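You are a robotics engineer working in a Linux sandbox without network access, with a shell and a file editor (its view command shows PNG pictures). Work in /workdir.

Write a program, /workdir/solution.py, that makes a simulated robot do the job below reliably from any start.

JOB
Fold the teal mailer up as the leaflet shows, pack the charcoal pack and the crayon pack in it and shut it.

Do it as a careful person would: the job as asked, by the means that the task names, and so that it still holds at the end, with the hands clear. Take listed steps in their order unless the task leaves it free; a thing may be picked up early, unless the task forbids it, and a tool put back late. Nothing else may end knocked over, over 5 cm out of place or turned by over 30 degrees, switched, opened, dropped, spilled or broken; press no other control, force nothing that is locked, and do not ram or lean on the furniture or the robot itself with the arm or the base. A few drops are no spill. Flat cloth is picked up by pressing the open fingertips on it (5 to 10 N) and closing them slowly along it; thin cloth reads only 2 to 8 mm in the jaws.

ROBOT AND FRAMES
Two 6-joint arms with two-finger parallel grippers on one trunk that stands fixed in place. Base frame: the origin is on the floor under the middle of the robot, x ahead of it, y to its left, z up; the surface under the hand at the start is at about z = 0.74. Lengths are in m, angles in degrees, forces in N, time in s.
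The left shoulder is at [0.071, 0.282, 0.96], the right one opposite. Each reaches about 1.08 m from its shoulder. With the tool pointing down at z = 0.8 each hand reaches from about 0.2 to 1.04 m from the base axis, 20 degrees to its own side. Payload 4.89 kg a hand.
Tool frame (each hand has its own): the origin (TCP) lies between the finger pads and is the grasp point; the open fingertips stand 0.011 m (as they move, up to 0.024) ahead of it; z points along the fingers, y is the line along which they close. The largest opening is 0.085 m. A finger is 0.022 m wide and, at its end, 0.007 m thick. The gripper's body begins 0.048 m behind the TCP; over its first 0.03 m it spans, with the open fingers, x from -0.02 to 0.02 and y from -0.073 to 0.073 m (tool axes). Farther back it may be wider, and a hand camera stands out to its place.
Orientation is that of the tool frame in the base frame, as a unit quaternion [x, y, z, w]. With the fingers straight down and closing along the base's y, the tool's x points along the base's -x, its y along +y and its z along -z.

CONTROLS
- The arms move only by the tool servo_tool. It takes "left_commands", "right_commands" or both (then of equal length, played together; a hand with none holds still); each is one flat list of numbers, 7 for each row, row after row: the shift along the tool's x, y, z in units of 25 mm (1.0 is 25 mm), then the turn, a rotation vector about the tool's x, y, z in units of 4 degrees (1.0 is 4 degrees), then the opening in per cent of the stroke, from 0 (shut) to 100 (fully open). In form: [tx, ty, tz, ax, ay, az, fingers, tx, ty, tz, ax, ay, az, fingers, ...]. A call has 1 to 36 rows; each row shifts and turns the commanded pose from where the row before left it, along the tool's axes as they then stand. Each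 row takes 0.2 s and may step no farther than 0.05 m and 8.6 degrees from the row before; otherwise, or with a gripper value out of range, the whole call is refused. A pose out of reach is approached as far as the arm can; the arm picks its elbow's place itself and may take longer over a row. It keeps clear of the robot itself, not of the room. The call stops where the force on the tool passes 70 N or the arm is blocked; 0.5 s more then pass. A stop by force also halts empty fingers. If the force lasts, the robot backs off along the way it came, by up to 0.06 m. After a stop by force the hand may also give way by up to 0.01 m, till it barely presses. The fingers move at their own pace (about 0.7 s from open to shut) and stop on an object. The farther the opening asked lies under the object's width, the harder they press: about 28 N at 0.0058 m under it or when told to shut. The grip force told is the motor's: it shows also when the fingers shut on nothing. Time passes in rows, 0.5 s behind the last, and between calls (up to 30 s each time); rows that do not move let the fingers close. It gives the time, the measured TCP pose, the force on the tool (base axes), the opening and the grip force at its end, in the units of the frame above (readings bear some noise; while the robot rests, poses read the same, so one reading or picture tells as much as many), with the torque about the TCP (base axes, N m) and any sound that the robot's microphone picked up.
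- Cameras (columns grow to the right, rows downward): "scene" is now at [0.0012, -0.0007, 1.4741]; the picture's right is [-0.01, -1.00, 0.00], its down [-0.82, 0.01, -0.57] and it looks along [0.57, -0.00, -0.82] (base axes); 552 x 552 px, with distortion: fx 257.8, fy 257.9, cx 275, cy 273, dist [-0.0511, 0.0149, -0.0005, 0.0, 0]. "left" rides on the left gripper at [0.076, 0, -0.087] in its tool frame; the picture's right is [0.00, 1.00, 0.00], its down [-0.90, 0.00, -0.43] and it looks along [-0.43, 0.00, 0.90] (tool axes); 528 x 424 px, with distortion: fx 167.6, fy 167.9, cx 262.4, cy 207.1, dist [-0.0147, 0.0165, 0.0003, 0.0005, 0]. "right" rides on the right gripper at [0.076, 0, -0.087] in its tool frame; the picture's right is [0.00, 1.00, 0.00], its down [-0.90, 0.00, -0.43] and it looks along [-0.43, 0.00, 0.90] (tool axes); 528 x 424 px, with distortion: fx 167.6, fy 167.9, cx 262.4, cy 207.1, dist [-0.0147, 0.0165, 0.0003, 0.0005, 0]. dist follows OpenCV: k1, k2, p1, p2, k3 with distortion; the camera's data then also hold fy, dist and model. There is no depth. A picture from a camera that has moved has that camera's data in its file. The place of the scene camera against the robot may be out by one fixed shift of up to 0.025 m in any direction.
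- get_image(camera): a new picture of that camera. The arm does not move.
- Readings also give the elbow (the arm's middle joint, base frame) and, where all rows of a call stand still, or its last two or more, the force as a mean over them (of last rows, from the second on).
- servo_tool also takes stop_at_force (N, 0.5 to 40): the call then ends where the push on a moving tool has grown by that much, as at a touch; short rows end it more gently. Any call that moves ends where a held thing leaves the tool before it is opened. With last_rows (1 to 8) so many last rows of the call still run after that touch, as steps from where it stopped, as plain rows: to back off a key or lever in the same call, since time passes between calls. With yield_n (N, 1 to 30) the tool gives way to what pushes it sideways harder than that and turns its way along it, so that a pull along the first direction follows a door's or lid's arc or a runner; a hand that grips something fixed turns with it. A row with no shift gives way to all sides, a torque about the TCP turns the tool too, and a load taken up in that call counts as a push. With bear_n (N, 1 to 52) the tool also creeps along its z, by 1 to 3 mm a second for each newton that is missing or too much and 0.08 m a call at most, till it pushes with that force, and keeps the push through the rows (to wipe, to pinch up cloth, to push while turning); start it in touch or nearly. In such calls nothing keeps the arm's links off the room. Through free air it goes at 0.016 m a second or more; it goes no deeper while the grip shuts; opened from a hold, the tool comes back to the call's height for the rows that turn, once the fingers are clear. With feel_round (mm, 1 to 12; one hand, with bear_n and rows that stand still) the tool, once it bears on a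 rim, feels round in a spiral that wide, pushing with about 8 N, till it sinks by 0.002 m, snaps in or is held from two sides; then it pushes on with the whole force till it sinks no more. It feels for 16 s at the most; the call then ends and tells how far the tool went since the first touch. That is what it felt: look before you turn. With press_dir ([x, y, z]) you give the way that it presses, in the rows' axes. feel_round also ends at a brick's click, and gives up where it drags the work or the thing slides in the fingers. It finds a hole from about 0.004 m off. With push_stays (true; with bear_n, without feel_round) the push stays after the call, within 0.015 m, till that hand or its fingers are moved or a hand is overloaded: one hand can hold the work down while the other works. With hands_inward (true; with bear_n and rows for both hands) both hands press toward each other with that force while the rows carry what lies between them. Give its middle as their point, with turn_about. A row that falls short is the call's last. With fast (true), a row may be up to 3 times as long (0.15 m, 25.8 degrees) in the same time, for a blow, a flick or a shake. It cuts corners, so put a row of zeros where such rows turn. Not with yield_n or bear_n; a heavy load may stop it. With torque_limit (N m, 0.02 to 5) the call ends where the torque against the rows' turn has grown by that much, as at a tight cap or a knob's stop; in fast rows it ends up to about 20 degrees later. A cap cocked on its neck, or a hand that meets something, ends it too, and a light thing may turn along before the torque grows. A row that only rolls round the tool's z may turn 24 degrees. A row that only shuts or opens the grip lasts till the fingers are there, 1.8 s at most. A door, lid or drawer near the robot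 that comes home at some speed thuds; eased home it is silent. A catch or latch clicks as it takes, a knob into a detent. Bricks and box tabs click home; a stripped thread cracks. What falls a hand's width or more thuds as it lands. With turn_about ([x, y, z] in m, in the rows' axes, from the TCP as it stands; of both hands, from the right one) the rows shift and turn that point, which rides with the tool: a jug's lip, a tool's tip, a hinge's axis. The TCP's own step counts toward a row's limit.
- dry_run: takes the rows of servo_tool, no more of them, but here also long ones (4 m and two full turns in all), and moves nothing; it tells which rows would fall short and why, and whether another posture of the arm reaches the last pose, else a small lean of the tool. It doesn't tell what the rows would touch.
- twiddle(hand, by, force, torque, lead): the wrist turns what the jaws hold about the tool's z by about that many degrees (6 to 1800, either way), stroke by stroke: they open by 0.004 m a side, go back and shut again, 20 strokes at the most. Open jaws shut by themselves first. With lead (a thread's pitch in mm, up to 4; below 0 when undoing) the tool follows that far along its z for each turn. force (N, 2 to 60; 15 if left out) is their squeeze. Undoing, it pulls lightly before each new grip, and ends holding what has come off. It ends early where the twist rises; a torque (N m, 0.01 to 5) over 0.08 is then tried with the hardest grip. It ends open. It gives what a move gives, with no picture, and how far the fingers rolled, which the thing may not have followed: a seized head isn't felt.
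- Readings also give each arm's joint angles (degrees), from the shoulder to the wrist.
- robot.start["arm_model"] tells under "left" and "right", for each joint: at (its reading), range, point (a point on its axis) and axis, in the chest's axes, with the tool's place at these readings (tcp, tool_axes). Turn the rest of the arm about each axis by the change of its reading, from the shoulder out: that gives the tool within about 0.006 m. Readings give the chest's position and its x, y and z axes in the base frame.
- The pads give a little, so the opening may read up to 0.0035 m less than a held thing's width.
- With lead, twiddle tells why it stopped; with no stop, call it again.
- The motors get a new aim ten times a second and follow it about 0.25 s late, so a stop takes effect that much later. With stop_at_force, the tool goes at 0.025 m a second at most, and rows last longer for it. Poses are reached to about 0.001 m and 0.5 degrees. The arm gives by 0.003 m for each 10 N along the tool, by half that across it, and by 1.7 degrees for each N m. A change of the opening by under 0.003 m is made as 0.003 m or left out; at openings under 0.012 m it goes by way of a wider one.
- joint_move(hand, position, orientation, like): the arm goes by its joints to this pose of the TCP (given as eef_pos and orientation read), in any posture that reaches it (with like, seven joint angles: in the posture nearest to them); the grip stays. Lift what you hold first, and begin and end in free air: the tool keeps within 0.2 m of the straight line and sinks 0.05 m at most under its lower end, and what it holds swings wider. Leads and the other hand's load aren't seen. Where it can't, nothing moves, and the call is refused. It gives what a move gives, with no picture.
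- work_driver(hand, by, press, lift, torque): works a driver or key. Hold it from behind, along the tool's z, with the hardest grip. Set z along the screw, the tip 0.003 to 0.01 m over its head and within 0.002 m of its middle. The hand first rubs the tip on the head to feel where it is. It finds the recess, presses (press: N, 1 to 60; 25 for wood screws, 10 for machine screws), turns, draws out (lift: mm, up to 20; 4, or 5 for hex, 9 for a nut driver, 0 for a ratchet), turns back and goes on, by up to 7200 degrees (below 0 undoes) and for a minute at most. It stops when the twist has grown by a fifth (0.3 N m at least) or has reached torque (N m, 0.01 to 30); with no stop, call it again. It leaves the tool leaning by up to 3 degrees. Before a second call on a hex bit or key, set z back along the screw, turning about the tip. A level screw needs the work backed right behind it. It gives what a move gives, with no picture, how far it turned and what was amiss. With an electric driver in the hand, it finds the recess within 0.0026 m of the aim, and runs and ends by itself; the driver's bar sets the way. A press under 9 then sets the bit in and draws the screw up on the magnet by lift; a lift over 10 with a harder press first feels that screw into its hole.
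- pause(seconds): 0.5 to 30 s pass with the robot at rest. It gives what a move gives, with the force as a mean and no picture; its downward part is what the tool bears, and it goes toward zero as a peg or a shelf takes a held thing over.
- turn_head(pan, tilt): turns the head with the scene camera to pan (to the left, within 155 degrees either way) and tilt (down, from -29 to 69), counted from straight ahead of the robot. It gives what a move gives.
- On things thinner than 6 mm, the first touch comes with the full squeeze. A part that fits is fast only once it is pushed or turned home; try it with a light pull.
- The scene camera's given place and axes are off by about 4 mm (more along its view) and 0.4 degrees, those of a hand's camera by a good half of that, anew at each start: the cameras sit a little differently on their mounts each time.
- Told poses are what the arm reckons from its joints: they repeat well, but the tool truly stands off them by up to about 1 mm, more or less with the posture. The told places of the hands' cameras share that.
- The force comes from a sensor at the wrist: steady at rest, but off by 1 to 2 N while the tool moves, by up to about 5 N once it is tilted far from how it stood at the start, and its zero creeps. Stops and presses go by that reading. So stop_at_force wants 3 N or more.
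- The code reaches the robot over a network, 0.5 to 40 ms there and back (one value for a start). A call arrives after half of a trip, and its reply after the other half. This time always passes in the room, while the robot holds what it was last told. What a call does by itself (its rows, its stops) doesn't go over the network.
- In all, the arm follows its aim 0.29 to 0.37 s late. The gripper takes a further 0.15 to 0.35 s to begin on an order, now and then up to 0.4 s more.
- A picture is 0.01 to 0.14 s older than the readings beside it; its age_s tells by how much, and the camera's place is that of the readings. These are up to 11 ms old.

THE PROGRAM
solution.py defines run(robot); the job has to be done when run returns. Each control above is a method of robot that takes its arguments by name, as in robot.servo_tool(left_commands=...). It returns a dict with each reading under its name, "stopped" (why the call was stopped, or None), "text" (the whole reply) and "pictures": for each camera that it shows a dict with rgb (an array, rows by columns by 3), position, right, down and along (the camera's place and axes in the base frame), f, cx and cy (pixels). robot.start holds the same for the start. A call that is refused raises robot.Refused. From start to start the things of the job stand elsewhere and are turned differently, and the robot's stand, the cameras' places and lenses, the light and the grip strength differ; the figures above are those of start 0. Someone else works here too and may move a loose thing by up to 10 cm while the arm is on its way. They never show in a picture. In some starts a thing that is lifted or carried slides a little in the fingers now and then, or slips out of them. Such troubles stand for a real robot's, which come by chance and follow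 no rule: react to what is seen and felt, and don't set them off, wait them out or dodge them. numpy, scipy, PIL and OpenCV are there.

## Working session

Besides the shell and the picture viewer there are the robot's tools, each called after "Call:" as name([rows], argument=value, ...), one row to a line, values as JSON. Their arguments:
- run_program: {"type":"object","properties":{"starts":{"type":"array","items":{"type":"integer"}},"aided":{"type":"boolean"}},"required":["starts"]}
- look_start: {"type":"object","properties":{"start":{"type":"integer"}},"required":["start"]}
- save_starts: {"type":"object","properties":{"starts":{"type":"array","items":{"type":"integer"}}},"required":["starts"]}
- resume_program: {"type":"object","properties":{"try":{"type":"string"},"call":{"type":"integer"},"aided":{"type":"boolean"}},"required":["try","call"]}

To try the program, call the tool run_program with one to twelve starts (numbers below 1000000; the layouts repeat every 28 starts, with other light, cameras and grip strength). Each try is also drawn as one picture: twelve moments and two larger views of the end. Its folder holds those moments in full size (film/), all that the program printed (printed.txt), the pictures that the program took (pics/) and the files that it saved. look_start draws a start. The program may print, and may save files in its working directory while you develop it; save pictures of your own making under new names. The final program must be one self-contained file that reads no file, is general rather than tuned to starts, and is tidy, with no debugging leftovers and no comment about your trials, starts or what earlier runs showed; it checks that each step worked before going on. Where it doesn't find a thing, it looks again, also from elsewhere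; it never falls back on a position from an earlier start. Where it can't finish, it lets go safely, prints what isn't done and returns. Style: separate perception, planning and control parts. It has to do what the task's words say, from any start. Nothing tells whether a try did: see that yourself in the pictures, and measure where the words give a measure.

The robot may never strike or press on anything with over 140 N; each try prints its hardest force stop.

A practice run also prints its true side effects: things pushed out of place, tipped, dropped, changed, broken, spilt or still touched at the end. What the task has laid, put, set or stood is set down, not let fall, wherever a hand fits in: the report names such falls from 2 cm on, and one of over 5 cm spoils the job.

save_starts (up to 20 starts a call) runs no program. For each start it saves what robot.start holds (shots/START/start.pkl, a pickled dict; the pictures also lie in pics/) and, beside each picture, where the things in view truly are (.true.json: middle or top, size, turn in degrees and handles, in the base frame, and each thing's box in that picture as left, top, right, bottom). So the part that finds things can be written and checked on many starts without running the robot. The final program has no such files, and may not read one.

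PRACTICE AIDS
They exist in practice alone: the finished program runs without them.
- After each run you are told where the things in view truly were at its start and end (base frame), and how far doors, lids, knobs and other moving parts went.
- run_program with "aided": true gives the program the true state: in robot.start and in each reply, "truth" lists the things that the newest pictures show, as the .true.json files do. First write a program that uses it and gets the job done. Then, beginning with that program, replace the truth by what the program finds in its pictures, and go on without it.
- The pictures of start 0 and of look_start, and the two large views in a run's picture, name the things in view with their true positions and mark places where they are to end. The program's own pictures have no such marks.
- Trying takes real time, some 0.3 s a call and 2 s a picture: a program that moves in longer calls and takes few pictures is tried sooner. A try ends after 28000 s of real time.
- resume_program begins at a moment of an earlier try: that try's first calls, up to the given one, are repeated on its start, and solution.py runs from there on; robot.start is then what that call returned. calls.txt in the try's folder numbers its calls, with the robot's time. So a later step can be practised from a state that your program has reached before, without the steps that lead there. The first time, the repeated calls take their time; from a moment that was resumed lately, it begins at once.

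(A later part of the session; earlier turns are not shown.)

```bash
cd /workdir && cat fin/3_perception.py
```

```text
# =============================================================== perception

WOOD = vec(148, 106, 69)  # the colour that the table is given in every picture


class Picture:
    """One picture: where points fall in it, and which of its pixels are teal, warm (wood, cut edges) or neither."""

    def __init__(self, camera, data, mount=np.zeros(6)):
        self.camera, self.data = camera, data
        self.remount(mount)
        red, green, blue = cv2.split(self._balanced())
        self.warmth = red - 0.5 * green
        self.teal = (green > 1.25 * red + 3) & (blue < 1.12 * green + 4)
        self.warm = (blue < 0.66 * red - 3) & (green < 0.9 * red)
        self.orange = red - green > np.clip(0.38 * red, 20, 58)
        self.wood = self.warm & (red - blue > 44)
        self.drab = ~self.teal & ~(self.warm & (red - blue > 38))

    def _balanced(self):
        """The picture with the light's and the camera's colour cast taken out, as judged by the table top."""
        rgb = cv2.GaussianBlur(self.data['rgb'].astype(np.float32), (0, 0), 0.7)
        table = np.vstack([Chart(half=(250, 550), cell=10.0).of(self, rgb).reshape(-1, 3), WOOD])
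        table = table[table[:, 0] > 1.12 * table[:, 1] + 3]
        table = table[table[:, 0] > 0.55 * np.percentile(table[:, 0], 90)]
        return rgb * np.float32(WOOD / np.median(table, 0))

    def remount(self, mount):
        """Corrects the told place of the camera by a shift (mm) and a turn (radians) in its own axes."""
        axes = np.array([self.data[key] for key in ('right', 'down', 'along')], float)
        self.eye = 1000 * np.array(self.data['position'], float) + mount[:3] @ axes
        self.axes = cv2.Rodrigues(mount[3:])[0].T @ axes

    def pixels(self, points):
        local = (points - self.eye) @ self.axes.T
        x, y = (local[..., k] / np.maximum(local[..., 2], 1e-3) for k in (0, 1))
        k1, k2, p1, p2, k3 = self.data['dist']
        r2 = np.minimum(x * x + y * y, 6.0)
        radial = 1 + r2 * (k1 + r2 * (k2 + r2 * k3))
        column = self.data['cx'] + self.data['f'] * (x * radial + 2 * p1 * x * y + p2 * (r2 + 2 * x * x))
        row = self.data['cy'] + self.data['fy'] * (y * radial + p1 * (r2 + 2 * y * y) + 2 * p2 * x * y)
        return np.clip(np.stack([column, row], -1), -9, 9999).astype(np.float32)

    def read(self, layer, pixels):
        return cv2.remap(layer.astype(np.float32), pixels, None, cv2.INTER_LINEAR)


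class Chart:
    """The table top seen from straight above, as cells; rows run along the base's x and columns along its y."""

    def __init__(self, centre=AHEAD.origin, half=(600, 850), cell=3.0):
        self.cell = cell
        self.corner = np.array(centre[:2], float) - half
        rows, columns = np.mgrid[:int(2 * half[0] / cell) + 1, :int(2 * half[1] / cell) + 1]
        self.points = np.dstack([self.corner[0] + cell * rows, self.corner[1] + cell * columns,
                                 np.full(rows.shape, TABLE_TOP)])

    def cells(self, points):
        return ((points[..., :2] - self.corner) / self.cell)[..., ::-1]

    def of(self, picture, layer, height=0.0):
        return picture.read(layer, picture.pixels(self.points + height * UP))

    def draw(self, polygons):
        canvas = np.zeros(self.points.shape[:2], np.uint8)
        for polygon in polygons:
            cv2.fillConvexPoly(canvas, cv2.convexHull(np.int32(16 * self.cells(polygon))), 1, shift=4)
        return canvas

    def room(self, free, open_sides=False):
        """For each cell, how far it lies from the nearest one that is not free."""
        padded = np.pad(np.uint8(free), 1, constant_values=open_sides)
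        return self.cell * cv2.distanceTransform(padded, cv2.DIST_L2, 5)[1:-1, 1:-1]

    def distance_to(self, polygons):
        return self.room(1 - self.draw(polygons), open_sides=True)


def on_table(eye, points):
    """Where the points appear to lie on the table top, seen from the eye."""
    return eye + (points - eye) * (eye[2] - TABLE_TOP) / np.maximum(eye[2] - points[:, 2:], 30)


def best_cover(picture, inside, around, shape, near, turns, span, size, cell):
    """The frame, within a span of one that is near, in which a shape lies best on one layer and amid another.

    shape(frame) gives convex bodies that reach up to size from the frame's origin. Also gives the score, up to 2."""
    chart, stencil = Chart(near.origin, (span + size,) * 2, cell), Chart(near.origin, (size, size), cell)
    layers = [chart.of(picture, layer) for layer in (inside, around)]
    best = (near, -np.inf)
    for by in turns:
        turned = Frame(near.origin, wrap(near.yaw + by))
        body = stencil.draw([on_table(picture.eye, corners) for corners in shape(turned)])
        border = np.float32(stencil.room(1 - body, open_sides=True) < 15) - body
        cover = sum(cv2.matchTemplate(layer, np.float32(part / max(part.sum(), 1)), cv2.TM_CCORR)
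                    for layer, part in zip(layers, (body, border)))
        _, score, _, (column, row) = cv2.minMaxLoc(cover)
        if score > best[1]:
            best = (Frame(near.origin[:2] + cell * vec(row, column) - span, turned.yaw), score)
    return best


def search_mailer(picture, mailer, turns, span):
    """The mailer at the rough place where it best covers the teal in the picture."""
    teal = picture.teal.astype(np.float32)
    frame, _ = best_cover(picture, teal - picture.warm, -teal, lambda f: mailer.moved(f).faces(),
                          mailer.frame, turns, span, 320, 4.0)
    return mailer.moved(frame)


def find_pack(picture, name, near, span, bottom=0.0):
    """The frame of a pack that lies flat at a height, within a span of a frame that is near it; or None."""
    colour, least = (picture.orange, 1.42) if name == 'crayon pack' else (picture.drab, 1.68)
    colour = cv2.morphologyEx(np.uint8(colour), cv2.MORPH_CLOSE, np.ones((5, 5), np.uint8)) > 0

    def shape(frame):
        return [pack_corners(name, frame, bottom)]

    size = 132 + 4 * bottom
    frame, _ = best_cover(picture, colour, ~colour, shape, near, range(0, 180, 10), span, size, 4.0)
    frame, score = best_cover(picture, colour, ~colour, shape, frame, range(-12, 13, 2), 24, size, 1.0)
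    return frame if score > least else None


def table_top(picture, chart):
    """The cells of the chart that show the bare table."""
    wood = cv2.morphologyEx(np.uint8(chart.of(picture, picture.wood) > 0.5), cv2.MORPH_OPEN, np.ones((3, 3), np.uint8))
    _, labels, stats, _ = cv2.connectedComponentsWithStats(wood)
    areas = stats[:, cv2.CC_STAT_AREA] * (np.arange(len(stats)) > 0)
    return (labels > 0) & (areas[labels] > 0.25 * areas.max())


def whole_table(picture, chart, mailer, packs):
    """The cells of the chart that belong to the table top: bare, or hidden by the mailer or a pack."""
    things = mailer.faces() + [on_table(picture.eye, pack_corners(*item)) for item in packs.items()]
    return table_top(picture, chart) | (chart.distance_to(things) < 25)


def find_edge(picture, chart):
    """The frame on the table's front edge straight ahead of the robot, with Y pointing onto the table; or None."""
    top = table_top(picture, chart)
    columns = np.flatnonzero(top.any(0))
    if len(columns) < 20:
        return None
    steps = np.arange(-12, 12.1, 0.5)
    first = chart.points[top.argmax(0)[columns], columns]
    probes = picture.pixels(first[:, None] + np.outer(steps, (1, 0, 0)))
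    rise = np.maximum(np.diff(picture.read(picture.warmth, probes)), 0) ** 3
    x, y = first[:, 0] + rise @ (steps[1:] - 0.25) / (rise.sum(1) + 1e-9), first[:, 1]
    bare = picture.read(picture.drab, probes)[:, :10].mean(1) > 0.5
    line = vec(0, np.median(x[bare]) if bare.any() else 0)
    for within in (12, 6, 3):
        kept = bare & (np.abs(x - np.polyval(line, y)) < within)
        if kept.sum() * chart.cell < 120:
            return None
        line = np.polyfit(y[kept], x[kept], 1)
    return Frame((line[1], 0), SQUARE - np.degrees(np.arctan(line[0])))


class Edges:
    """The borders between teal and not teal that a mailer would show in a picture, matched with those it shows."""

    def __init__(self, picture, mailer, reach):
        owners = np.concatenate([np.full(len(p.rim), k) for k, p in enumerate(PANELS.values())])
        points = np.vstack([mailer.out(name, p.rim) for name, p in PANELS.items()])
        tangents = np.vstack([p.tangents @ mailer.placed[name][0].T for name, p in PANELS.items()])
        sides = unit(np.cross(points - picture.eye, tangents) + 1e-9)
        met, teal = mailer.cast(picture.eye, np.vstack([points - sides, points + sides]))
        met, teal = met.reshape(2, -1), teal.reshape(2, -1)
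        shown = (teal[0] != teal[1]) & (met == owners).any(0)
        self.owners, self.points = owners[shown], points[shown]
        self.sides = sides[shown] * np.where(teal[0, shown], 1, -1)[:, None]
        self.pixel = np.linalg.norm(self.points - picture.eye, axis=1) / picture.data['f']
        self._match(picture, reach)

    def _match(self, picture, reach):
        """Looks across each border, up to reach pixels to either side, for the step from teal to warm."""
        steps = np.arange(-reach - 2.5, reach + 2.6, 0.5)
        probes = picture.pixels(self.points[:, None] + self.sides[:, None] * np.outer(self.pixel, steps)[..., None])
        warmth, teal, warm = (picture.read(layer, probes) for layer in (picture.warmth, picture.teal, picture.warm))
        rise = warmth[:, 6:-2] - warmth[:, 2:-6]
        peak = (rise[:, 1:-1] >= rise[:, :-2]) & (rise[:, 1:-1] > rise[:, 2:]) & (teal[:, :-10] > 0.5)
        strong = np.where(peak & (rise[:, 1:-1] > 12), rise[:, 1:-1], 0)
        best = (strong * np.exp(-(steps[5:-5] / (1.3 * reach)) ** 2)).argmax(1)
        before, at, after = (rise[np.arange(len(best)), best + k] for k in range(3))
        self.offsets = steps[5 + best] + 0.25 * (after - before) / np.maximum(2 * at - before - after, 1e-3)
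        self.matched = strong.max(1) > 0
        self.strength = np.clip(at / 35, 0, 1) * self.matched
        middle = len(steps) // 2
        self.in_view = (np.maximum(teal, warm)[:, [middle - 5, middle + 5]] > 0.5).all(1)

    def agreement(self, crease=None):
        """How many border points, of all panels or those beyond a crease, the picture bears out and belies."""
        mine = np.array([crease is None or hangs_on(name, crease) for name in PANELS])[self.owners]
        borne = self.matched & (np.abs(self.offsets) < 2)
        return int((mine & borne).sum()), int((mine & ~borne & self.in_view).sum())


def fit_mailer(pictures, mailer, slack, mounts=None, reaches=(10, 7, 4, 3, 2.5)):
    """Moves the mailer, and bends the creases that have slack, till its borders lie on those in the pictures.

    Where mounts are given (by camera), they are corrected along with it."""
    creases, cameras, expected = list(slack), list(mounts or ()), mailer
    sigma = np.r_[40, 40, 0.4, np.radians([slack[c] for c in creases]), ([3] * 3 + [0.005] * 3) * len(cameras)]
    for reach in reaches:
        bends = np.radians([mailer.angles[c] - expected.angles[c] for c in creases])
        rows, misses = [np.diag(1 / sigma)], [-np.concatenate([np.zeros(3), bends, *(mounts[c] for c in cameras)]) / sigma]
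        for picture in pictures:
            edges = Edges(picture, mailer, reach)

            def swing(axis, through):
                return (np.cross(axis, edges.points - through) * edges.sides).sum(1)

            columns = [edges.sides[:, 0], edges.sides[:, 1], swing(UP, mailer.frame.origin)]
            for crease in creases:
                beyond = np.array([hangs_on(name, crease) for name in PANELS])[edges.owners]
                panel = PANELS[crease]
                columns.append(beyond * swing(mailer.placed[crease][0] @ panel.axis, mailer.out(crease, panel.hinge)))
            for camera in cameras:
                effects = [edges.sides @ axis for axis in picture.axes] + [swing(axis, picture.eye) for axis in picture.axes]
                columns += [-effect * (camera == picture.camera) for effect in effects]
            weights = edges.strength / np.sqrt(1 + (edges.offsets / (0.25 * reach)) ** 2)
            rows.append(np.array(columns).T * (weights / edges.pixel)[:, None])
            misses.append(edges.offsets * weights)
        step = np.linalg.lstsq(np.vstack(rows), np.concatenate(misses), rcond=None)[0]
        frame = Frame(mailer.frame.origin[:2] + step[:2], mailer.frame.yaw + np.degrees(step[2]))
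        mailer = mailer.moved(frame).bent({c: mailer.angles[c] + np.degrees(d) for c, d in zip(creases, step[3:])})
        for camera, change in zip(cameras, step[3 + len(creases):].reshape(-1, 6)):
            mounts[camera] = mounts[camera] + change
        for picture in pictures:
            if picture.camera in cameras:
                picture.remount(mounts[picture.camera])
    return mailer


def agreement(pictures, mailer, crease=None):
    return np.sum([Edges(picture, mailer, 2.5).agreement(crease) for picture in pictures], 0)


def find_angle(pictures, mailer, crease):
    """The angle of a crease that the pictures bear out best; the angle it was taken to have wins a near tie."""
    def merit(angle):
        borne, belied = agreement(pictures, mailer.bent({crease: angle}))
        return borne - belied - 0.04 * abs(angle - mailer.angles[crease])

    lowest, highest = (-48, 96) if crease == 'lid' else (-24, 111) if 'ear' in crease else (-6, 111)
    return max(np.r_[mailer.angles[crease], lowest:highest:3], key=merit)


def track_mailer(pictures, mailer, slack, unsure=()):
    """The mailer as the pictures show it, starting from how it is taken to stand; None where they don't show it."""
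    def settle(guess):
        if unsure:
            guess = fit_mailer(pictures, guess, slack)
            for crease in unsure:
                guess = guess.bent({crease: find_angle(pictures, guess, crease)})
        guess = fit_mailer(pictures, guess, slack)
        return (guess, *agreement(pictures, guess))

    def merit(result):
        return result[1] - result[2]

    guesses = [mailer] + [mailer.bent(dict(zip(unsure, angles))) for angles in LOOSE_SIDES if len(unsure) == 3]
    found, borne, belied = max(map(settle, guesses), key=merit)
    if borne < 40 or borne < 3 * belied:
        other = settle(search_mailer(pictures[0], found, range(-48, 49, 6), 160))
        found, borne, belied = max((found, borne, belied), other, key=merit)
    return found if borne >= 25 and borne > 1.3 * belied else None


class Eyes:
    """Takes pictures, corrected by what is known of how each camera sits on its mount."""

    def __init__(self, robot):
        self.robot = robot
        self.mounts = {camera: np.zeros(6) for camera in ('scene', *HANDS)}

    def take(self, camera):
        return Picture(camera, self.robot.get_image(camera=camera)['pictures'][camera], self.mounts[camera])

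    def calibrate(self, pictures, mailer, cameras):
        """Corrects the cameras' mounts so that all the pictures show the mailer in one place, which it returns."""
        mounts = {camera: self.mounts[camera] for camera in cameras}
        mailer = fit_mailer(pictures, mailer, {}, mounts, (14, 10, 7, 4, 3, 2.5, 2.5))
        self.mounts.update(mounts)
        return mailer
```

```bash
cd /workdir && cat fin/4_planning.py
```

```text
# ================================================================= planning

UPRIGHT = Rot.from_quat([0, 1, 0, 0])
CAMERA_ON_TOOL = vec(76, 0, -111)  # from between the shut fingertips
LONGEST_STRETCH = 803.0  # a little short of a straight arm
NOTCH = vec(149.5, 55)  # where an ear's end meets a side wall's edge, in each quarter of the blank
GRIP_HEIGHT = 7.0  # of the fingertips, above the underside of a pack that they hold
DEEPEST = 19.0  # any lower in the mailer, the open fingers would wedge between its front and back walls


# ---- poses of a hand

def stance(spin=0.0, lean_x=0.0, lean_y=0.0):
    """Fingers down, jaws along X and camera toward -Y; then spun, and the wrist leant toward +X and +Y."""
    return turn('x', -lean_y) * turn('y', lean_x) * turn('z', 90 + spin) * UPRIGHT


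def slant(hand, azimuth, lean, spin=0.0):
    """The wrist leant to the hand's own side, and by the azimuth toward +Y; jaws level, camera on top, then spun."""
    s = SIDE[hand]
    return turn('z', 90 - s * (90 - azimuth)) * turn('y', lean) * stance(s * spin - 90)


def tip_reach(opening):
    """How far the fingertips stand ahead of the TCP at this opening."""
    return np.sqrt(57.5 ** 2 - (opening / 2 - 5.7) ** 2) - 33.1


class Pose:
    """A hand's pose in the base frame: the point midway between the fingertips, the rotation, the opening."""

    def __init__(self, tip, rot, opening):
        self.tip, self.rot, self.opening = np.array(tip, float), rot, float(opening)

    @property
    def tcp(self):
        return self.tip - self.rot.apply([0, 0, tip_reach(self.opening)])

    def angles(self):
        """The lean (a level rotation vector) and the spin about the fingers that make up the rotation."""
        _, _, z, w = (self.rot * UPRIGHT.inv()).as_quat()
        spin = wrap(2 * np.degrees(np.arctan2(z, w)))
        lean = (self.rot * UPRIGHT.inv() * turn('z', -spin)).as_rotvec(degrees=True)
        return vec(lean[0], lean[1], spin)

    def lowest(self):
        """The height of the fingertips' lowest corner."""
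        return self.tip[2] - np.abs(self.rot.inv().apply(UP)[:2]) @ (11, self.opening / 2 + 7)

    def shifted(self, by):
        return Pose(self.tip + by, self.rot, self.opening)

    def opened(self, opening):
        return Pose(self.tip, self.rot, opening)

    def toward(self, other, part):
        """A pose on the way to another; the hand's camera never swings through the side away from the robot."""
        lean_x, lean_y, spin = self.angles() + (other.angles() - self.angles()) * part
        rot = Rot.from_rotvec([lean_x, lean_y, 0], degrees=True) * turn('z', spin) * UPRIGHT
        return Pose(self.tip + (other.tip - self.tip) * part, rot, self.opening + (other.opening - self.opening) * part)


def place(frame, point, rot, opening=0.0, on_tool=(0, 0, 0)):
    """The pose that puts a spot of the tool (in its axes, from between the fingertips) at a point of the frame."""
    return Pose(frame.out(np.asarray(point, float) - rot.apply(on_tool)), frame.rot * rot, opening)


class Flap:
    """A panel on its crease: a point of the crease, the way it lies flat and the way it stands when folded."""

    def __init__(self, crease, flat, folded):
        self.crease, self.flat, self.folded = (np.array(v, float) for v in (crease, flat, folded))

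    def point(self, angle, radius):
        return self.crease + radius * (self.flat * cosd(angle) + self.folded * sind(angle))

    def normal(self, angle):
        return self.folded * cosd(angle) - self.flat * sind(angle)

    def touch(self, frame, angle, radius, rot, opening=0.0, finger=0, gap=0.0):
        """The pose in which the shut fingertips, or one finger (1 or -1 along the tool's y), lie on its outer face."""
        normal = self.normal(angle)
        across = np.abs(rot.inv().apply(normal))
        half = 11 * across[0] + (3.5 if finger else 7) * across[1]
        return place(frame, self.point(angle, radius) - normal * (CARD / 2 + half + gap), rot, opening,
                     (0, finger * (opening / 2 + 3.5), 0))


def shoulder(hand):
    return vec(60, -SIDE[hand] * 420, 960)


def stretch(hand, pose):
    """How far the upper arm and the forearm have to span for this pose, by the lengths of the wrist's links."""
    along = pose.rot.apply(UP)
    x, y, z = pose.tcp - 242 * along - shoulder(hand)
    radial = np.sqrt(max(x * x + y * y - 134 ** 2, 1))
    heading = np.arctan2(y, x) - SIDE[hand] * np.arctan2(134, radial)
    link = unit(vec(-along[2], along[0] * np.cos(heading) + along[1] * np.sin(heading)))
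    return np.linalg.norm(vec(radial, z) - 100 * link)


def within_reach(hand, pose):
    """The pose with its wrist leant toward the shoulder as far as the arm needs, and the fingers kept off the table."""
    axis = unit(np.cross(-pose.rot.apply(UP), (shoulder(hand) - pose.tip) * (1, 1, 0)))
    for lean in np.arange(0, 40, 0.5):
        leant = Pose(pose.tip, Rot.from_rotvec(axis * lean, degrees=True) * pose.rot, pose.opening)
        if stretch(hand, leant) < LONGEST_STRETCH:
            break
    return leant.shifted(max(0, min(pose.lowest(), TABLE_TOP + 2) - leant.lowest()) * UP)


def sweep(start, end, step=15):
    return np.linspace(start, end, int(np.ceil(abs(end - start) / step)) + 1)


def dwell(pose, seconds):
    return [pose] * int(5 * seconds)


def aside(frame, hand, length, up=0.0):
    return frame.rot.apply([SIDE[hand] * length, 0, up])


# ---- where the hands wait and look

def parked(hand):
    """Out of the head camera's view of the table."""
    return place(Frame((480, 0), SQUARE), (SIDE[hand] * 520, 0, 290), stance())


def over_blank(frame, hand, side=130, height=340, spin=0.0):
    """The hand's camera above the flat blank, however that is turned."""
    above = Frame(frame.out(BLANK_MIDDLE), SQUARE)
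    return place(above, (SIDE[hand] * side, -35, height), stance(SIDE[hand] * spin), on_tool=CAMERA_ON_TOOL)


def station(frame, hand):
    """The hand's camera above its side of the mailer, clear of the raised lid and of the other hand."""
    return place(frame, (SIDE[hand] * 170, -20, 330), stance(), on_tool=CAMERA_ON_TOOL)


def gate(frame, hand, opening=0.0):
    """The way between a hand's station and the mailer's walls, in front of the lid's wings."""
    return place(frame, (SIDE[hand] * 185, -50, 150), stance(SIDE[hand] * 20, SIDE[hand] * 10), opening)


def viewpoint_shifts(hand):
    """From where a hand waits to the places that it looks at the mailer from, one after the other."""
    return [vec(ahead, -SIDE[hand] * out, up) for ahead, out, up in ((0, 0, 0), (-50, 40, 50), (0, 110, 110))]


def calibration_poses(frame, hand):
    return [over_blank(frame, hand, 70, height, spin) for spin, height in ((0, 230), (-90, 320), (0, 340), (90, 320))]


def search_poses(hand):
    """Places from which the hand's camera covers its half of the table."""
    return [place(Frame((x, -SIDE[hand] * y), SQUARE), (0, 0, 270), stance())
            for x, y in ((520, 400), (740, 400), (700, 150), (500, 150))]


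def retreat(pose, width):
    """The jaws opened from what is between them, then drawn back along the fingers and up above the walls."""
    pose = pose.opened(min(85, max(pose.opening, width + 12)) if width > 1.5 else 0)
    back = pose.shifted(-45 * pose.rot.apply(UP))
    return dwell(pose, 0.8) + [back, back.shifted(max(0, TABLE_TOP + 110 - back.tip[2]) * UP)]


def well_clear(hand, pose):
    return pose.shifted(vec(0, -SIDE[hand] * 120, 20))


# ---- sliding the blank

def blank_at(middle, yaw):
    return Frame(middle - turn('z', yaw).apply(BLANK_MIDDLE), yaw)


def at_edge(edge):
    """The blank squared up, with its front wall jutting out over the table's edge."""
    return Frame(edge.out((0, 57, 0)), edge.yaw)


def away_from_edge(edge):
    """Where the mailer has room for the hands on all sides."""
    return Frame(edge.out((0, max(110, 545 - edge.origin[0]), 0)), edge.yaw)


def between(start, end):
    """Frames from one to the other, with the middle of the blank going straight."""
    a, b, by = start.out(BLANK_MIDDLE), end.out(BLANK_MIDDLE), wrap(end.yaw - start.yaw)
    count = int(max(np.linalg.norm(b - a) / 10, abs(by) / 3.5)) + 2
    return [blank_at(a + (b - a) * part, start.yaw + by * part) for part in np.linspace(0, 1, count)]


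def squared(frame, spot, yaw):
    return np.linalg.norm(frame.out(BLANK_MIDDLE) - spot) < 60 and abs(wrap(frame.yaw - yaw)) < 12


def turning_stroke(frame, spot, yaw):
    """One stroke that takes the blank to the spot and turns it toward the yaw, between two opposite notches.

    Returns the frames that it goes through and each hand's notch. The hands stay within 70 degrees of abreast."""
    bearing = np.degrees(np.arctan2(frame.origin[1], frame.origin[0]))
    options = []
    for quarter in ((1, 1), (1, -1), (-1, 1), (-1, -1)):
        skew = wrap(frame.yaw - SQUARE + np.degrees(np.arctan2(23 * quarter[1], 54 * quarter[0])))
        by = np.clip(wrap(yaw - frame.yaw), -70 - skew, 70 - skew)
        awkward = max(abs(skew), abs(skew - bearing))
        options.append((max(awkward, 76), abs(wrap(yaw - frame.yaw - by)), awkward, by, quarter))
    *_, by, quarter = min(options)
    there = blank_at(spot, frame.yaw)
    frames = between(frame, there) + between(there, blank_at(spot, frame.yaw + by))
    return frames, {hand: SIDE[hand] * NOTCH * quarter for hand in HANDS}


def off_the_edge(frame, edge):
    """How far the blank lies behind its place at the edge, and by how much its skew adds to that on either side."""
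    return at_edge(edge).into(frame.origin)[1], 205 * abs(sind(frame.yaw - edge.yaw))


def edge_stroke(frame, edge):
    """A push on both side walls' edges: from behind to the table's edge or, where the blank is past that, back."""
    depth, skew = off_the_edge(frame, edge)
    behind = depth > skew - 2
    goal = at_edge(edge).out((edge.into(frame.origin)[0], 0 if behind else max(depth, 0) + skew + 12, 0))
    points = {hand: vec(SIDE[hand] * 198, 50 if behind else -50) for hand in HANDS}
    return between(frame, Frame(goal, edge.yaw)), points


def stroke_plan(frames, points):
    """Each hand's way down beside its point of the blank's rim, its way with it through the frames, and up again."""
    quarter_turns = round((SQUARE - frames[0].yaw - wrap(frames[-1].yaw - frames[0].yaw) / 2) / 90)
    half = vec(11, 7) if quarter_turns % 2 else vec(7, 11)

    def beside(*stops):
        return {hand: [place(frame, (*point + np.sign(point) * (half + play), 0.6 + height), stance(90 * quarter_turns))
                       for frame, play, height in stops] for hand, point in points.items()}

    first, last = frames[0], frames[-1]
    along = [(frame, (1.5, 0.5), 0) for frame in frames + [last] * 2]
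    return Plan(down=beside((first, 10, 110), (first, 10, 25)),
                push=beside((first, 10, 5), (first, 10, 0), (first, 10, 0), (first, 5, 0), *along, (last, 6, 0)),
                up=beside((last, 6, 110)))


class Workspace:
    """The use of the table: the spot where the blank is turned, what the work sweeps over, where a pack may wait."""

    def __init__(self, chart, table, mailer, edge):
        self.chart = chart
        x, y, _ = np.moveaxis(edge.into(chart.points.reshape(-1, 3)).reshape(chart.points.shape), -1, 0)
        table = table & (y > 0)
        free_depth = y[~table & (np.abs(x) < BLANK_RADIUS) & (y > 250)].min(initial=600)
        self.spot = edge.out((0, np.clip(free_depth - BLANK_RADIUS - 35, 125, 190), 0))
        self.clearance = chart.distance_to(self._swept(mailer, edge))
        self.room = (chart.room(table) > 20) & (y < free_depth - 50)

    def _swept(self, mailer, edge):
        """The outlines on the table that the flat blank, and the fingers that reach under it, will pass over."""
        frames = [mailer.frame]
        while not squared(frames[-1], self.spot, edge.yaw):
            frames += turning_stroke(frames[-1], self.spot, edge.yaw)[0]
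        frames += between(frames[-1], at_edge(edge)) + between(at_edge(edge), away_from_edge(edge))
        behind_lid = at_edge(edge).out([(40, 220, 0), (40, 300, 0), (190, 330, 0), (190, 220, 0)])
        beside_walls = away_from_edge(edge).out([(x, y, 0) for x in (-275, 275) for y in (-35, 15)])
        return [face for frame in frames for face in mailer.moved(frame).faces()] + [behind_lid, beside_walls]

    def spares(self, name, frame):
        """Whether the work passes by a pack that lies here."""
        return (self.clearance[self.chart.draw([pack_corners(name, frame)]) > 0] > 15).all()

    def parking_place(self, name, packs):
        """The nearest frame, on the pack's own side, in which it and the fingers round it are in no way; or None."""
        points, now = self.chart.points, packs[name].origin
        x, y = points[..., 0], points[..., 1]
        reachable = (y * now[1] > 0) & (np.hypot(x - 70, np.abs(y) - 280) < 780) & (np.abs(y) < 560)
        apart = self.chart.distance_to([pack_corners(*item) for item in packs.items() if item[0] != name]) > 30
        for margin in (55, 40, 25):
            free, options = np.uint8(self.room & apart & (self.clearance > margin)), []
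            for yaw, size in ((0, PACKS[name][:2] + (6, 24)), (90, PACKS[name][1::-1] + (24, 6))):
                fits = (cv2.erode(free, np.ones(np.int32(size / self.chart.cell), np.uint8)) > 0) & reachable
                options += [(np.linalg.norm(point - now), *point[:2], yaw) for point in points[fits]]
            if options:
                _, *origin, yaw = min(options)
                return Frame(origin, yaw)
        return None


# ---- the front and back walls

def seesaw_plan(frame):
    """The left hand presses the jutting front wall down, which tips the lid up for the right one to get under it."""
    def on_wall(height):
        return place(frame, (-45, -104, height), stance(0, -15))

    def under_lid(back, up=0.0):
        return place(frame, (62 + back * cosd(25), 243 + back * sind(25), 13 + up), slant('right', 25, 60))

    over_lid = place(frame, (130, 200, 110), stance(-30, 20))
    return Plan(reach={'left': [on_wall(120), on_wall(30), on_wall(20)],
                       'right': [over_lid, under_lid(60, 40), under_lid(60, 8)]},
                tip={'left': on_wall(-5), 'right': under_lid(60)},
                slip_under=under_lid(0),
                release=[on_wall(height) for height in (-2, 1, 5, 40)])


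def lid_prop(frame, angle, radius=189, lean=60):
    """The right hand's fingers behind the back wall and the lid, which rise as one."""
    return Flap((62, 54, CARD / 2), (0, 1, 0), UP).touch(frame, angle, radius, slant('right', 25, lean))


def way_behind_lid(frame, angle):
    ready = lid_prop(frame, angle)
    return [ready.shifted(aside(frame, 'right', 150, up)) for up in (60, 0)] + [ready]


def back_wall_plan(frame, start):
    """The back wall is raised with the floor held down; then, with the hold moved out of its way, creased hard."""
    def props(angles):
< truncated lines 323-330 >
... (-157, 0, 7), stance(0, -35)),
                fold=props(sweep(50, 130, 10)) + onto_wall,
                away=away + [away[-1].shifted(aside(frame, 'right', 130, 30))],
                leave={'left': [gate(frame, 'left'), station(frame, 'left')],
                       'right': [beside_lid, station(frame, 'right')]})


def nudge_plan(mailer):
    """The back wall pushed a little past upright."""
    reach = way_behind_lid(mailer.frame, mailer.angles['back wall'] - 10)
    push = [lid_prop(mailer.frame, angle) for angle in (85, 95, 104)]
    return Plan(reach=reach, push=push + dwell(push[-1], 2) + push[::-1] + reach[-1:], leave=reach[::-1])


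def front_wall_plan(mailer):
    """With the floor held down, the right hand comes up under the jutting front wall and pushes it past its fold."""
    frame, start = mailer.frame, mailer.angles['front wall']
    wall = Flap((70, -54, CARD / 2), (0, -1, 0), UP)

    def corner(y, z):
        return place(frame, (70, y, z), stance(0, 0, -24), on_tool=(-11, 0, 0))

    def ramp(angle, past):
        return corner(-54 - 63 * cosd(angle) + past * sind(24), 63 * sind(angle) - past * cosd(24))

    def push(angle, gap=0.0):
        rot = stance(0, 0, np.interp(angle, [80, 130], [-24, 0]))
        return wall.touch(frame, angle, np.interp(angle, [100, 135], [48, 53]), rot, gap=gap)

    hold = place(frame, (-40, 21, 6.5), stance(0, -20, -8))
    beside = [place(frame, (120, -135, 110), stance()), corner(-130, 25)]
    under = [corner(-124, 0), corner(-113, -27)]
    fold = [ramp(0, 30), ramp(15, 25), ramp(30, 20), ramp(45, 15)] + [push(angle) for angle in sweep(62, 139)]
    if start > 45:
        beside, under, fold = beside[:1], [push(start, 12)], [push(angle) for angle in sweep(start, 139)]
    return Plan(reach={'left': [gate(frame, 'left'), hold.shifted(60 * UP)], 'right': beside},
                hold=hold, under=under, fold=fold + dwell(fold[-1], 4),
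                away=[push(angle) for angle in (120, 100, 80, 70)] + [push(70).shifted(60 * UP)],
                leave={hand: [gate(frame, hand), station(frame, hand)] for hand in HANDS})


# ---- holding the mailer by its front wall

def pinch_pose(frame, hand, height=30.0, out=0.0, opening=0.0, lean=5.0, roll=0.0):
    """The jaws astride the front wall. A roll lifts the mailer's far side, about the end of its near one."""
    s = SIDE[hand]
    tilt, pivot = turn('y', s * roll), vec(s * 235, 0, 0)
    point = pivot + tilt.apply(vec(s * 25, -54 - out, height) - pivot)
    return place(frame, point, tilt * stance(s * 90, s * lean), opening)


def pinch_plan(mailer, hand, goal, sides_up):
    """The jaws come down astride the leaning front wall, set it upright as they shut, and take the mailer to a goal."""
    frame, lean, out = mailer.frame, 15 if sides_up else 5, 42 * cosd(mailer.angles['front wall'])

    def astride(height, part, opening):
        return pinch_pose(frame, hand, height, out * part, opening, lean)

    return Plan(reach=[gate(frame, hand, 20), astride(125, 1, 44).shifted(aside(frame, hand, 40)), astride(80, 1, 44)],
                astride=astride(30, 1, 44),
                shut=[astride(30, 0.6, 20), astride(30, 0.2, 8)] + dwell(astride(30, 0, 0), 1),
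                shift=[pinch_pose(at, hand, height, lean=lean) for at, height in ((frame, 34), (goal, 34), (goal, 30))])


def unpinch(frame, pose, springs_back):
    """The jaws opened, with room for a front wall that springs back, and lifted off it."""
    pose = pose.shifted(frame.rot.apply([0, -4 if springs_back else 0, 0])).opened(36)
    return dwell(pose, 1) + [pose.shifted(frame.rot.apply([0, -4, 80]))]


# ---- the ears and the wings

def flap_plan(frame, hand, touch, start, limit, entry):
    """The way to a flap's outer face, the push far past its fold (card springs back), and the way out."""
    ready = touch(start, 8)
    away = [touch(angle) for angle in sweep(limit, 72, 25)]
    return Plan(reach=[gate(frame, hand), *entry, ready.shifted(aside(frame, hand, 45, 10))], ready=ready,
                fold=[touch(angle) for angle in sweep(start, limit)] + dwell(touch(limit), 3.6),
                away=away + [away[-1].shifted(aside(frame, hand, 48, 20))])


def side_slant(hand, angle, lean=50):
    return slant(hand, np.interp(angle, [-30, 30, 125, 155], [10, 2, -20, -35]), lean)


def back_ear_plan(mailer, hand):
    frame, s, lean = mailer.frame, SIDE[hand], mailer.angles['back wall']
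    wall = Flap((s * 100, 54, CARD / 2), (0, 1, 0), UP)
    ear = Flap(wall.point(lean, 15), (s, 0, 0), wall.normal(lean))

    def touch(angle, gap=0.0):
        return ear.touch(frame, angle, 35, side_slant(hand, angle, np.interp(angle, [110, 155], [50, 42])), gap=gap)

    entry = [place(frame, (s * 200, 40, 110), slant(hand, 0, 30, 45))]
    return flap_plan(frame, hand, touch, mailer.angles[f'{hand} back ear'] - 15, 152, entry)


def front_ear_plan(mailer, hand):
    frame, s = mailer.frame, SIDE[hand]
    ear = Flap((s * 100, -54, 25), (s, 0, 0), (0, 1, 0))

    def touch(angle, gap=0.0):
        return ear.touch(frame, angle, np.interp(angle, [60, 120], [28, 34]), stance(0, s * 25), gap=gap)

    return flap_plan(frame, hand, touch, mailer.angles[f'{hand} front ear'] - 15, 152, [])


def wing_plan(mailer, hand):
    frame, s = mailer.frame, SIDE[hand]
    lid_lean = 50 * sind(mailer.angles['lid']) - 113 * cosd(mailer.angles['back wall'])

    def touch(angle, gap=0.0):
        give = np.interp(angle, [0, 15, 120, 150], [-lid_lean, -9, 5, 8])
        wing = Flap((s * 92, 55.5 + give, 115), (s, 0, 0), (0, -1, 0))
        return wing.touch(frame, angle, 42, side_slant(hand, angle), gap=gap)

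    entry = [place(frame, (s * 200, 20, 125), slant(hand, 0, 35, 40))]
    return flap_plan(frame, hand, touch, mailer.angles[f'{hand} wing'] - 10, 160, entry)


# ---- the double side walls

def side_touch(frame, hand, outer, inner, gap=0.0):
    """A finger on the inner wall's outer face, with the outer wall and the inner one pointing at these angles."""
    s = SIDE[hand]
    side = Flap((s * 103.3, np.interp(inner, [90, 100], [-10, 0]), CARD / 2), (s, 0, 0), UP)
    wall = Flap(side.point(outer, 63) + side.point((outer + inner) / 2, 6.7) - side.crease, (s, 0, 0), UP)
    radius = np.interp(inner, [90, 100, 190, 205, 230], [46, 52, 44, 48, 60])
    lean = np.interp(inner, [30, 100, 170], [45, 15, 0])
    opening = np.interp(inner, [115, 150, 170, 190, 205, 218, 230], [0, 45, 65, 70, 63, 61, 53])
    return wall.touch(frame, inner, radius, stance(0, s * lean), opening, s, gap)


def side_hook(frame, hand, outer, gap=0.0):
    """One finger on the outer wall, the other high above an inner wall that is curled already."""
    s = SIDE[hand]
    return Flap((s * 103.3, 0, CARD / 2), (s, 0, 0), UP).touch(frame, outer, 48, stance(0, s * 30), 85, -s, gap)


def under_side_plan(frame, hand):
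    """The holding hand tips the mailer, so that the other one's fingers get under its flat side, and sets it back."""
    holder = OTHER[hand]
    under = place(frame, (SIDE[hand] * 216, -10, 8), stance(0, SIDE[hand] * 45))
    return Plan(tip={holder: [pinch_pose(frame, holder, 31), pinch_pose(frame, holder, 32, roll=5.5)],
                     hand: [under.shifted(aside(frame, hand, 50, 60)), under.shifted(aside(frame, hand, 45, 5))]},
                slip_under=under,
                level={holder: pinch_pose(frame, holder), hand: side_touch(frame, hand, 12, 12)})


def roll_plan(frame, hand, outer, inner):
    """From these angles on, the outer wall is pushed up and the inner one rolled over into the mailer.

    The fingers go low before they close, or they would drag the inner wall's tabs into the floor."""
    bend, rising = inner - outer, (*sweep(outer, 90), 90)
    if bend > 60:
        ready, rise = side_hook(frame, hand, outer, 16), [side_hook(frame, hand, angle) for angle in rising]
        roll = [place(frame, (SIDE[hand] * 73, 0, 56), stance(), 70), side_touch(frame, hand, 90, 230)]
    else:
        ready = side_touch(frame, hand, outer, inner, 12)
        rise = [side_touch(frame, hand, angle, angle + bend) for angle in rising]
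        roll = [side_touch(frame, hand, 90, angle) for angle in sweep(100 + bend, 230, 16)]
    for inside, outside, height in ((64, 108, 12), (76, 106, 12), (84, 105, 13), (92, 105, 14), (92, 105, 14)):
        roll.append(place(frame, (SIDE[hand] * (inside + outside) / 2, 0, height), stance(), outside - inside))
    return Plan(reach=[gate(frame, hand), ready.shifted(aside(frame, hand, 25, 70)), ready],
                rise=rise, roll=[pose for pose in roll for _ in range(2)])


def lock_plan(frame, hand):
    """The jaws squeeze the double wall, which brings the tabs over their slots, and the palm presses on its top."""
    def clamp(height, opening, x=100, y=24):
        return place(frame, (SIDE[hand] * x, y, height), stance(0, 0, -38), opening)

    return Plan(reach=[gate(frame, hand, 40), clamp(95, 50, 90, -10)], wide=clamp(24, 50, 90), astride=clamp(24, 16),
                squeeze=dwell(clamp(24, 0), 1.2) + [clamp(17, 0)],
                release=dwell(clamp(15, 18), 1) + [clamp(22, 18)],
                away=dwell(clamp(20, 30), 0.6) + [clamp(95, 30, y=-10)])


# ---- the tuck and the lid

def tuck_plan(mailer, hand):
    """The jaws take the tuck by its faces, bend the lid back out of the packs' way, and fold the tuck forward."""
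    frame, s = mailer.frame, SIDE[hand]
    rest = mailer.angles['lid'] + mailer.angles['back wall'] - 90, mailer.angles['tuck']

    def grip(lid, tuck, opening=0.0, radius=20.0):
        lean = lid + tuck
        y, z = 55 - 104.6 * sind(lid) - radius * sind(lean), 64.5 + 104.6 * cosd(lid) + radius * cosd(lean)
        return place(frame, (s * 32, y, z), stance(s * 90, 0, -lean), opening)

    back = [grip(angle, max(-angle, rest[1])) for angle in sweep(rest[0], -68)]
    return Plan(reach=[place(frame, (s * 170, 30, 250), stance(s * 45), 50), grip(*rest, 50, 75)],
                astride=grip(*rest, 50),
                shut=[grip(*rest, 20), grip(*rest, 8)] + dwell(grip(*rest), 1),
                fold=back + [grip(-68, angle) for angle in sweep(83, 132)] + dwell(grip(-68, 132), 3.6),
                away=[grip(-50, 108), grip(-35, 80)] + dwell(grip(-35, 80, 30), 0.8) + [grip(-35, 80, 30, 85)],
                leave=place(frame, (s * 170, 30, 240), stance(s * 45), 30))


def lid_grip(frame, hand, lid, tuck=None, behind=30.0, lean=0.0, opening=85.0, gap=0.0):
    """One finger on the lid, behind its front corner; the other on the tuck if its angle is given, else in the air."""
    corner = vec(54 - 104.6 * sind(lid), 64.5 + 104.6 * cosd(lid))
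    rear = corner + behind * vec(sind(lid), -cosd(lid)) + CARD / 2 * vec(cosd(lid), sind(lid))
    if tuck is None:
        if lid + lean < 0:
            rear[0] = corner[0] + 2 + gap
        front = rear - opening * vec(cosd(lean), -sind(lean))
    else:
        down = lid + tuck
        front = corner + 30 * vec(-sind(down), cosd(down)) + CARD / 2 * vec(cosd(down), sind(down))
        opening, lean = np.linalg.norm(rear - front), np.degrees(np.arctan2(front[1] - rear[1], rear[0] - front[0]))
    s = SIDE[hand]
    return place(frame, (-s * 30, *(rear + front) / 2), stance(s * 90, s * 5, lean), opening)


def lid_plan(mailer, hand):
    """With a side wall held down, the jaws straddle the lid's corner, curl the tuck in as they swing, press it home."""
    frame, rest, s = mailer.frame, mailer.angles['lid'], SIDE[hand]

    def grip(*args, **options):
        return lid_grip(frame, hand, *args, **options)

    hold = place(frame, (-s * 109, -15, 68), stance(-s * 90, -s * 20))
    astride = grip(rest, behind=12, gap=10)
    above = astride.shifted((TABLE_TOP + 235 - astride.tip[2]) * UP)
    swing = [grip(angle, behind=14) for angle in sweep(rest, max(rest, 0))]
    if rest < 15:
        swing.append(grip(15, behind=18, lean=10))
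    swing += [grip(28, behind=20, lean=30)] + dwell(grip(28, behind=22, lean=30, opening=50), 1.4)
    for lid, tuck in ((35, 75), (42, 95), (48, 114)):
        swing += dwell(grip(lid, tuck), 1.2)
    home = dwell(grip(68, lean=-20, opening=55), 0.6) + dwell(grip(68, lean=-10, opening=70), 0.8)
    home += [grip(angle, behind=22, lean=-10, opening=70) for angle in (78, 86, 90, 93, 96)]
    return Plan(to_hold=[gate(frame, OTHER[hand]), hold.shifted(35 * UP)], hold=hold,
                reach=[above.shifted(aside(frame, hand, 170)), above], astride=astride,
                swing=swing + [grip(lid, 113) for lid in (55, 62, 68)], home=home + dwell(home[-1], 3))


# ---- the packs

def pack_grip(frame, height, opening):
    """The jaws across a pack, with the hand's camera on the robot's side of it."""
    return place(Frame(frame.origin, wrap(frame.yaw, 180)), (0, 0, height), stance(-90), opening)


def squeeze(name):
    """The opening that is asked for to hold a pack."""
    return PACKS[name][1] - 7


def pick_plan(name, frame):
    def grip(*args):
        return pack_grip(frame, *args)

    return Plan(hover=[grip(220, 85), grip(110, 85)], near=[grip(70, 80), grip(30, 76)], astride=grip(GRIP_HEIGHT, 76),
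                shut=[grip(GRIP_HEIGHT, PACKS[name][1] + 6)] + dwell(grip(GRIP_HEIGHT, squeeze(name)), 1),
                lift=grip(22, squeeze(name)))


def set_down_plan(name, frame):
    """The pack goes low over the table to a place, and is let go of there."""
    def grip(*args):
        return pack_grip(frame, *args)

    return Plan(carry=grip(22, squeeze(name)), lower=grip(GRIP_HEIGHT + 1, squeeze(name)),
                release=dwell(grip(GRIP_HEIGHT + 1, 76), 1) + [grip(110, 76)], leave=grip(200, 40))


def stack_height(name):
    """How high a pack's underside lies in the mailer, with the packs that go in before it under it."""
    names = list(PACKS)
    return CARD + sum(PACKS[other][2] for other in names[:names.index(name)])


def packing_plan(frame, hand, name, pack):
    """From where a pack lay: low over the table to the mailer's side, up and in under the wings, and down into it."""
    def grip(x, y, height, opening=squeeze(name)):
        return place(frame, (SIDE[hand] * x, y, height), stance(SIDE[hand] * 90), opening)

    x, y, _ = frame.into(pack.origin)
    low, loose = max(stack_height(name) + GRIP_HEIGHT + 1.5, DEEPEST), PACKS[name][1] + 4
    return Plan(carry=[pack_grip(pack, 30, squeeze(name)), grip(max(abs(x), 240), y, 30), grip(240, -50, 30),
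                       grip(215, -50, 97)],
                enter=[grip(20, -50, 97), grip(0, -10, 92), grip(0, 0, 86)],
                lower=grip(0, 0, low + 6), settle=grip(0, 0, low),
                release=dwell(grip(0, 0, low, loose), 1) + [grip(0, 0, low + 12, loose)],
                away=dwell(grip(0, 0, low + 18, 20), 0.8) + [grip(0, 0, 85, 20), grip(0, -50, 130, 20)])


def way_back(path, pose):
    """The path backward, from its waypoint that is nearest to the pose."""
    return path[np.argmin([np.linalg.norm(other.tip - pose.tip) for other in path])::-1]
```

```bash
cd /workdir && cat fin/5_control.py
```

```text
# ================================================================== control

GIVE = 0.37  # how far an arm gives for each newton that it presses down with


class Hitch(Exception):
    """A move or a grip didn't go as planned; the step may be tried again."""


class Unfinished(Exception):
    """A step of the job could not be done."""


class Arms:
    """Moves the two hands along paths of poses and keeps track of what they were last told."""

    def __init__(self, robot):
        self.robot, self.state = robot, robot.start
        self.opening = {hand: min(85.0, self.width(hand)) for hand in HANDS}
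        self.aim = {hand: self.pose(hand) for hand in HANDS}
        self.pressing = set()
        self.clicks = 0

    def pose(self, hand):
        rot = Rot.from_quat(self.state[hand + '_orientation'])
        reach = rot.apply([0, 0, tip_reach(self.opening[hand])])
        return Pose(1000 * np.array(self.state[hand + '_eef_pos']) + reach, rot, self.opening[hand])

    def force(self, hand):
        return np.array(self.state[hand + '_contact_force'])

    def width(self, hand):
        return 1000 * self.state[hand + '_width']

    def _steps(self, paths, speed):
        """Cuts the hands' paths into equally many steps, one for each row."""
        steps = {hand: [self.aim[hand]] for hand in paths}
        for leg in range(max(len(path) for path in paths.values())):
            ends = {h: (steps[h][-1], within_reach(h, path[min(leg, len(path) - 1)])) for h, path in paths.items()}
            count = 1
            for a, b in ends.values():
                angle = max(np.linalg.norm(b.angles() - a.angles()), np.degrees((a.rot.inv() * b.rot).magnitude()))
                length = max(np.linalg.norm(b.tip - a.tip), np.linalg.norm(b.tcp - a.tcp))
                count = max(count, int(np.ceil(max(length / speed, angle / 8) - 1e-6)))
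            for hand, (a, b) in ends.items():
                steps[hand] += [a.toward(b, (k + 1) / count) for k in range(count)]
        return steps

    @staticmethod
    def _rows(steps):
        rows = []
        for a, b in zip(steps, steps[1:]):
            rows += list(a.rot.inv().apply(b.tcp - a.tcp) / 25)
            rows += list((a.rot.inv() * b.rot).as_rotvec(degrees=True) / 4)
            rows.append(np.clip(b.opening / 0.85, 0, 100))
        return [float(value) for value in rows]

    def _call(self, steps, options):
        """Runs up to 36 rows. Returns how many of them ran."""
        self.state = self.robot.servo_tool(**{h + '_commands': self._rows(s) for h, s in steps.items()}, **options)
        self.clicks += str(self.state.get('heard')).count('click')
        stopped = self.state['stopped']
        ran = len(next(iter(steps.values()))) - 1
        row = re.search(r'row (\d+)', stopped or '')
        ran = min(ran, int(row.group(1))) if row else ran
        self.opening.update({hand: steps[hand][ran].opening for hand in steps})
        self.pressing = self.pressing | set(steps) if 'bear_n' in options else self.pressing - set(steps)
        for hand in HANDS:
            pose, force = self.pose(hand), self.force(hand)
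            if hand in self.pressing:
                pose = pose.shifted(-GIVE * force[2] * UP)
            elif hand in steps and not stopped:
                lag = np.linalg.norm(pose.tip - steps[hand][-1].tip)
                pose = steps[hand][-1] if lag < 2.5 + 1.2 * GIVE * np.linalg.norm(force) else pose
            self.aim[hand] = pose
        return ran

    def move(self, paths, speed=45.0, **options):
        """Runs one or both hands through their poses at up to speed mm a row. Raises Hitch where that is stopped."""
        steps = self._steps({h: path if isinstance(path, list) else [path] for h, path in paths.items()}, speed)
        done, count = 0, len(next(iter(steps.values()))) - 1
        while done < count:
            done += max(1, self._call({h: [self.aim[h]] + s[done + 1:done + 37] for h, s in steps.items()}, options))
            stopped = self.state['stopped']
            if stopped and 'left the tool' in stopped:
                steps = self._steps({hand: s[done:] for hand, s in steps.items()}, speed)
                done, count = 0, len(next(iter(steps.values()))) - 1
            elif stopped:
                raise Hitch(stopped)
            elif any(np.linalg.norm(self.aim[h].tip - steps[h][done].tip) > 15 for h in set(steps) - self.pressing):
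                raise Hitch('a pose is out of reach')

    def go(self, hand, path, speed=45.0, **options):
        self.move({hand: path}, speed, **options)

    def feel(self, hand, path, newtons=10.0):
        """Goes slowly, and raises Hitch where the hand meets more than this force."""
        self.go(hand, path, 5.0, stop_at_force=newtons)

    def press(self, hand, newtons, seconds=0.6, shift=(0, 0, 0)):
        """Bears straight down with this force, and goes on doing so till the hand is moved."""
        down = [float(value) for value in self.aim[hand].rot.inv().apply(-UP)]
        self.go(hand, dwell(self.aim[hand].shifted(shift), seconds), bear_n=newtons, press_dir=down, push_stays=True)

    def hold_down(self, hand, pose, newtons):
        """Sets the fingertips on a spot and keeps them pressed there, without a sideways strain."""
        self.go(hand, pose.shifted(22 * UP))
        self.feel(hand, pose.shifted(1.5 * UP))
        self.press(hand, newtons)
        strain = self.force(hand) * (1, 1, 0)
        if np.linalg.norm(strain) > 4:
            self.press(hand, newtons, 0.4, strain / 3.3)

    def lift(self, hand, height):
        self.go(hand, self.pose(hand).shifted(height * UP), 25.0)
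```

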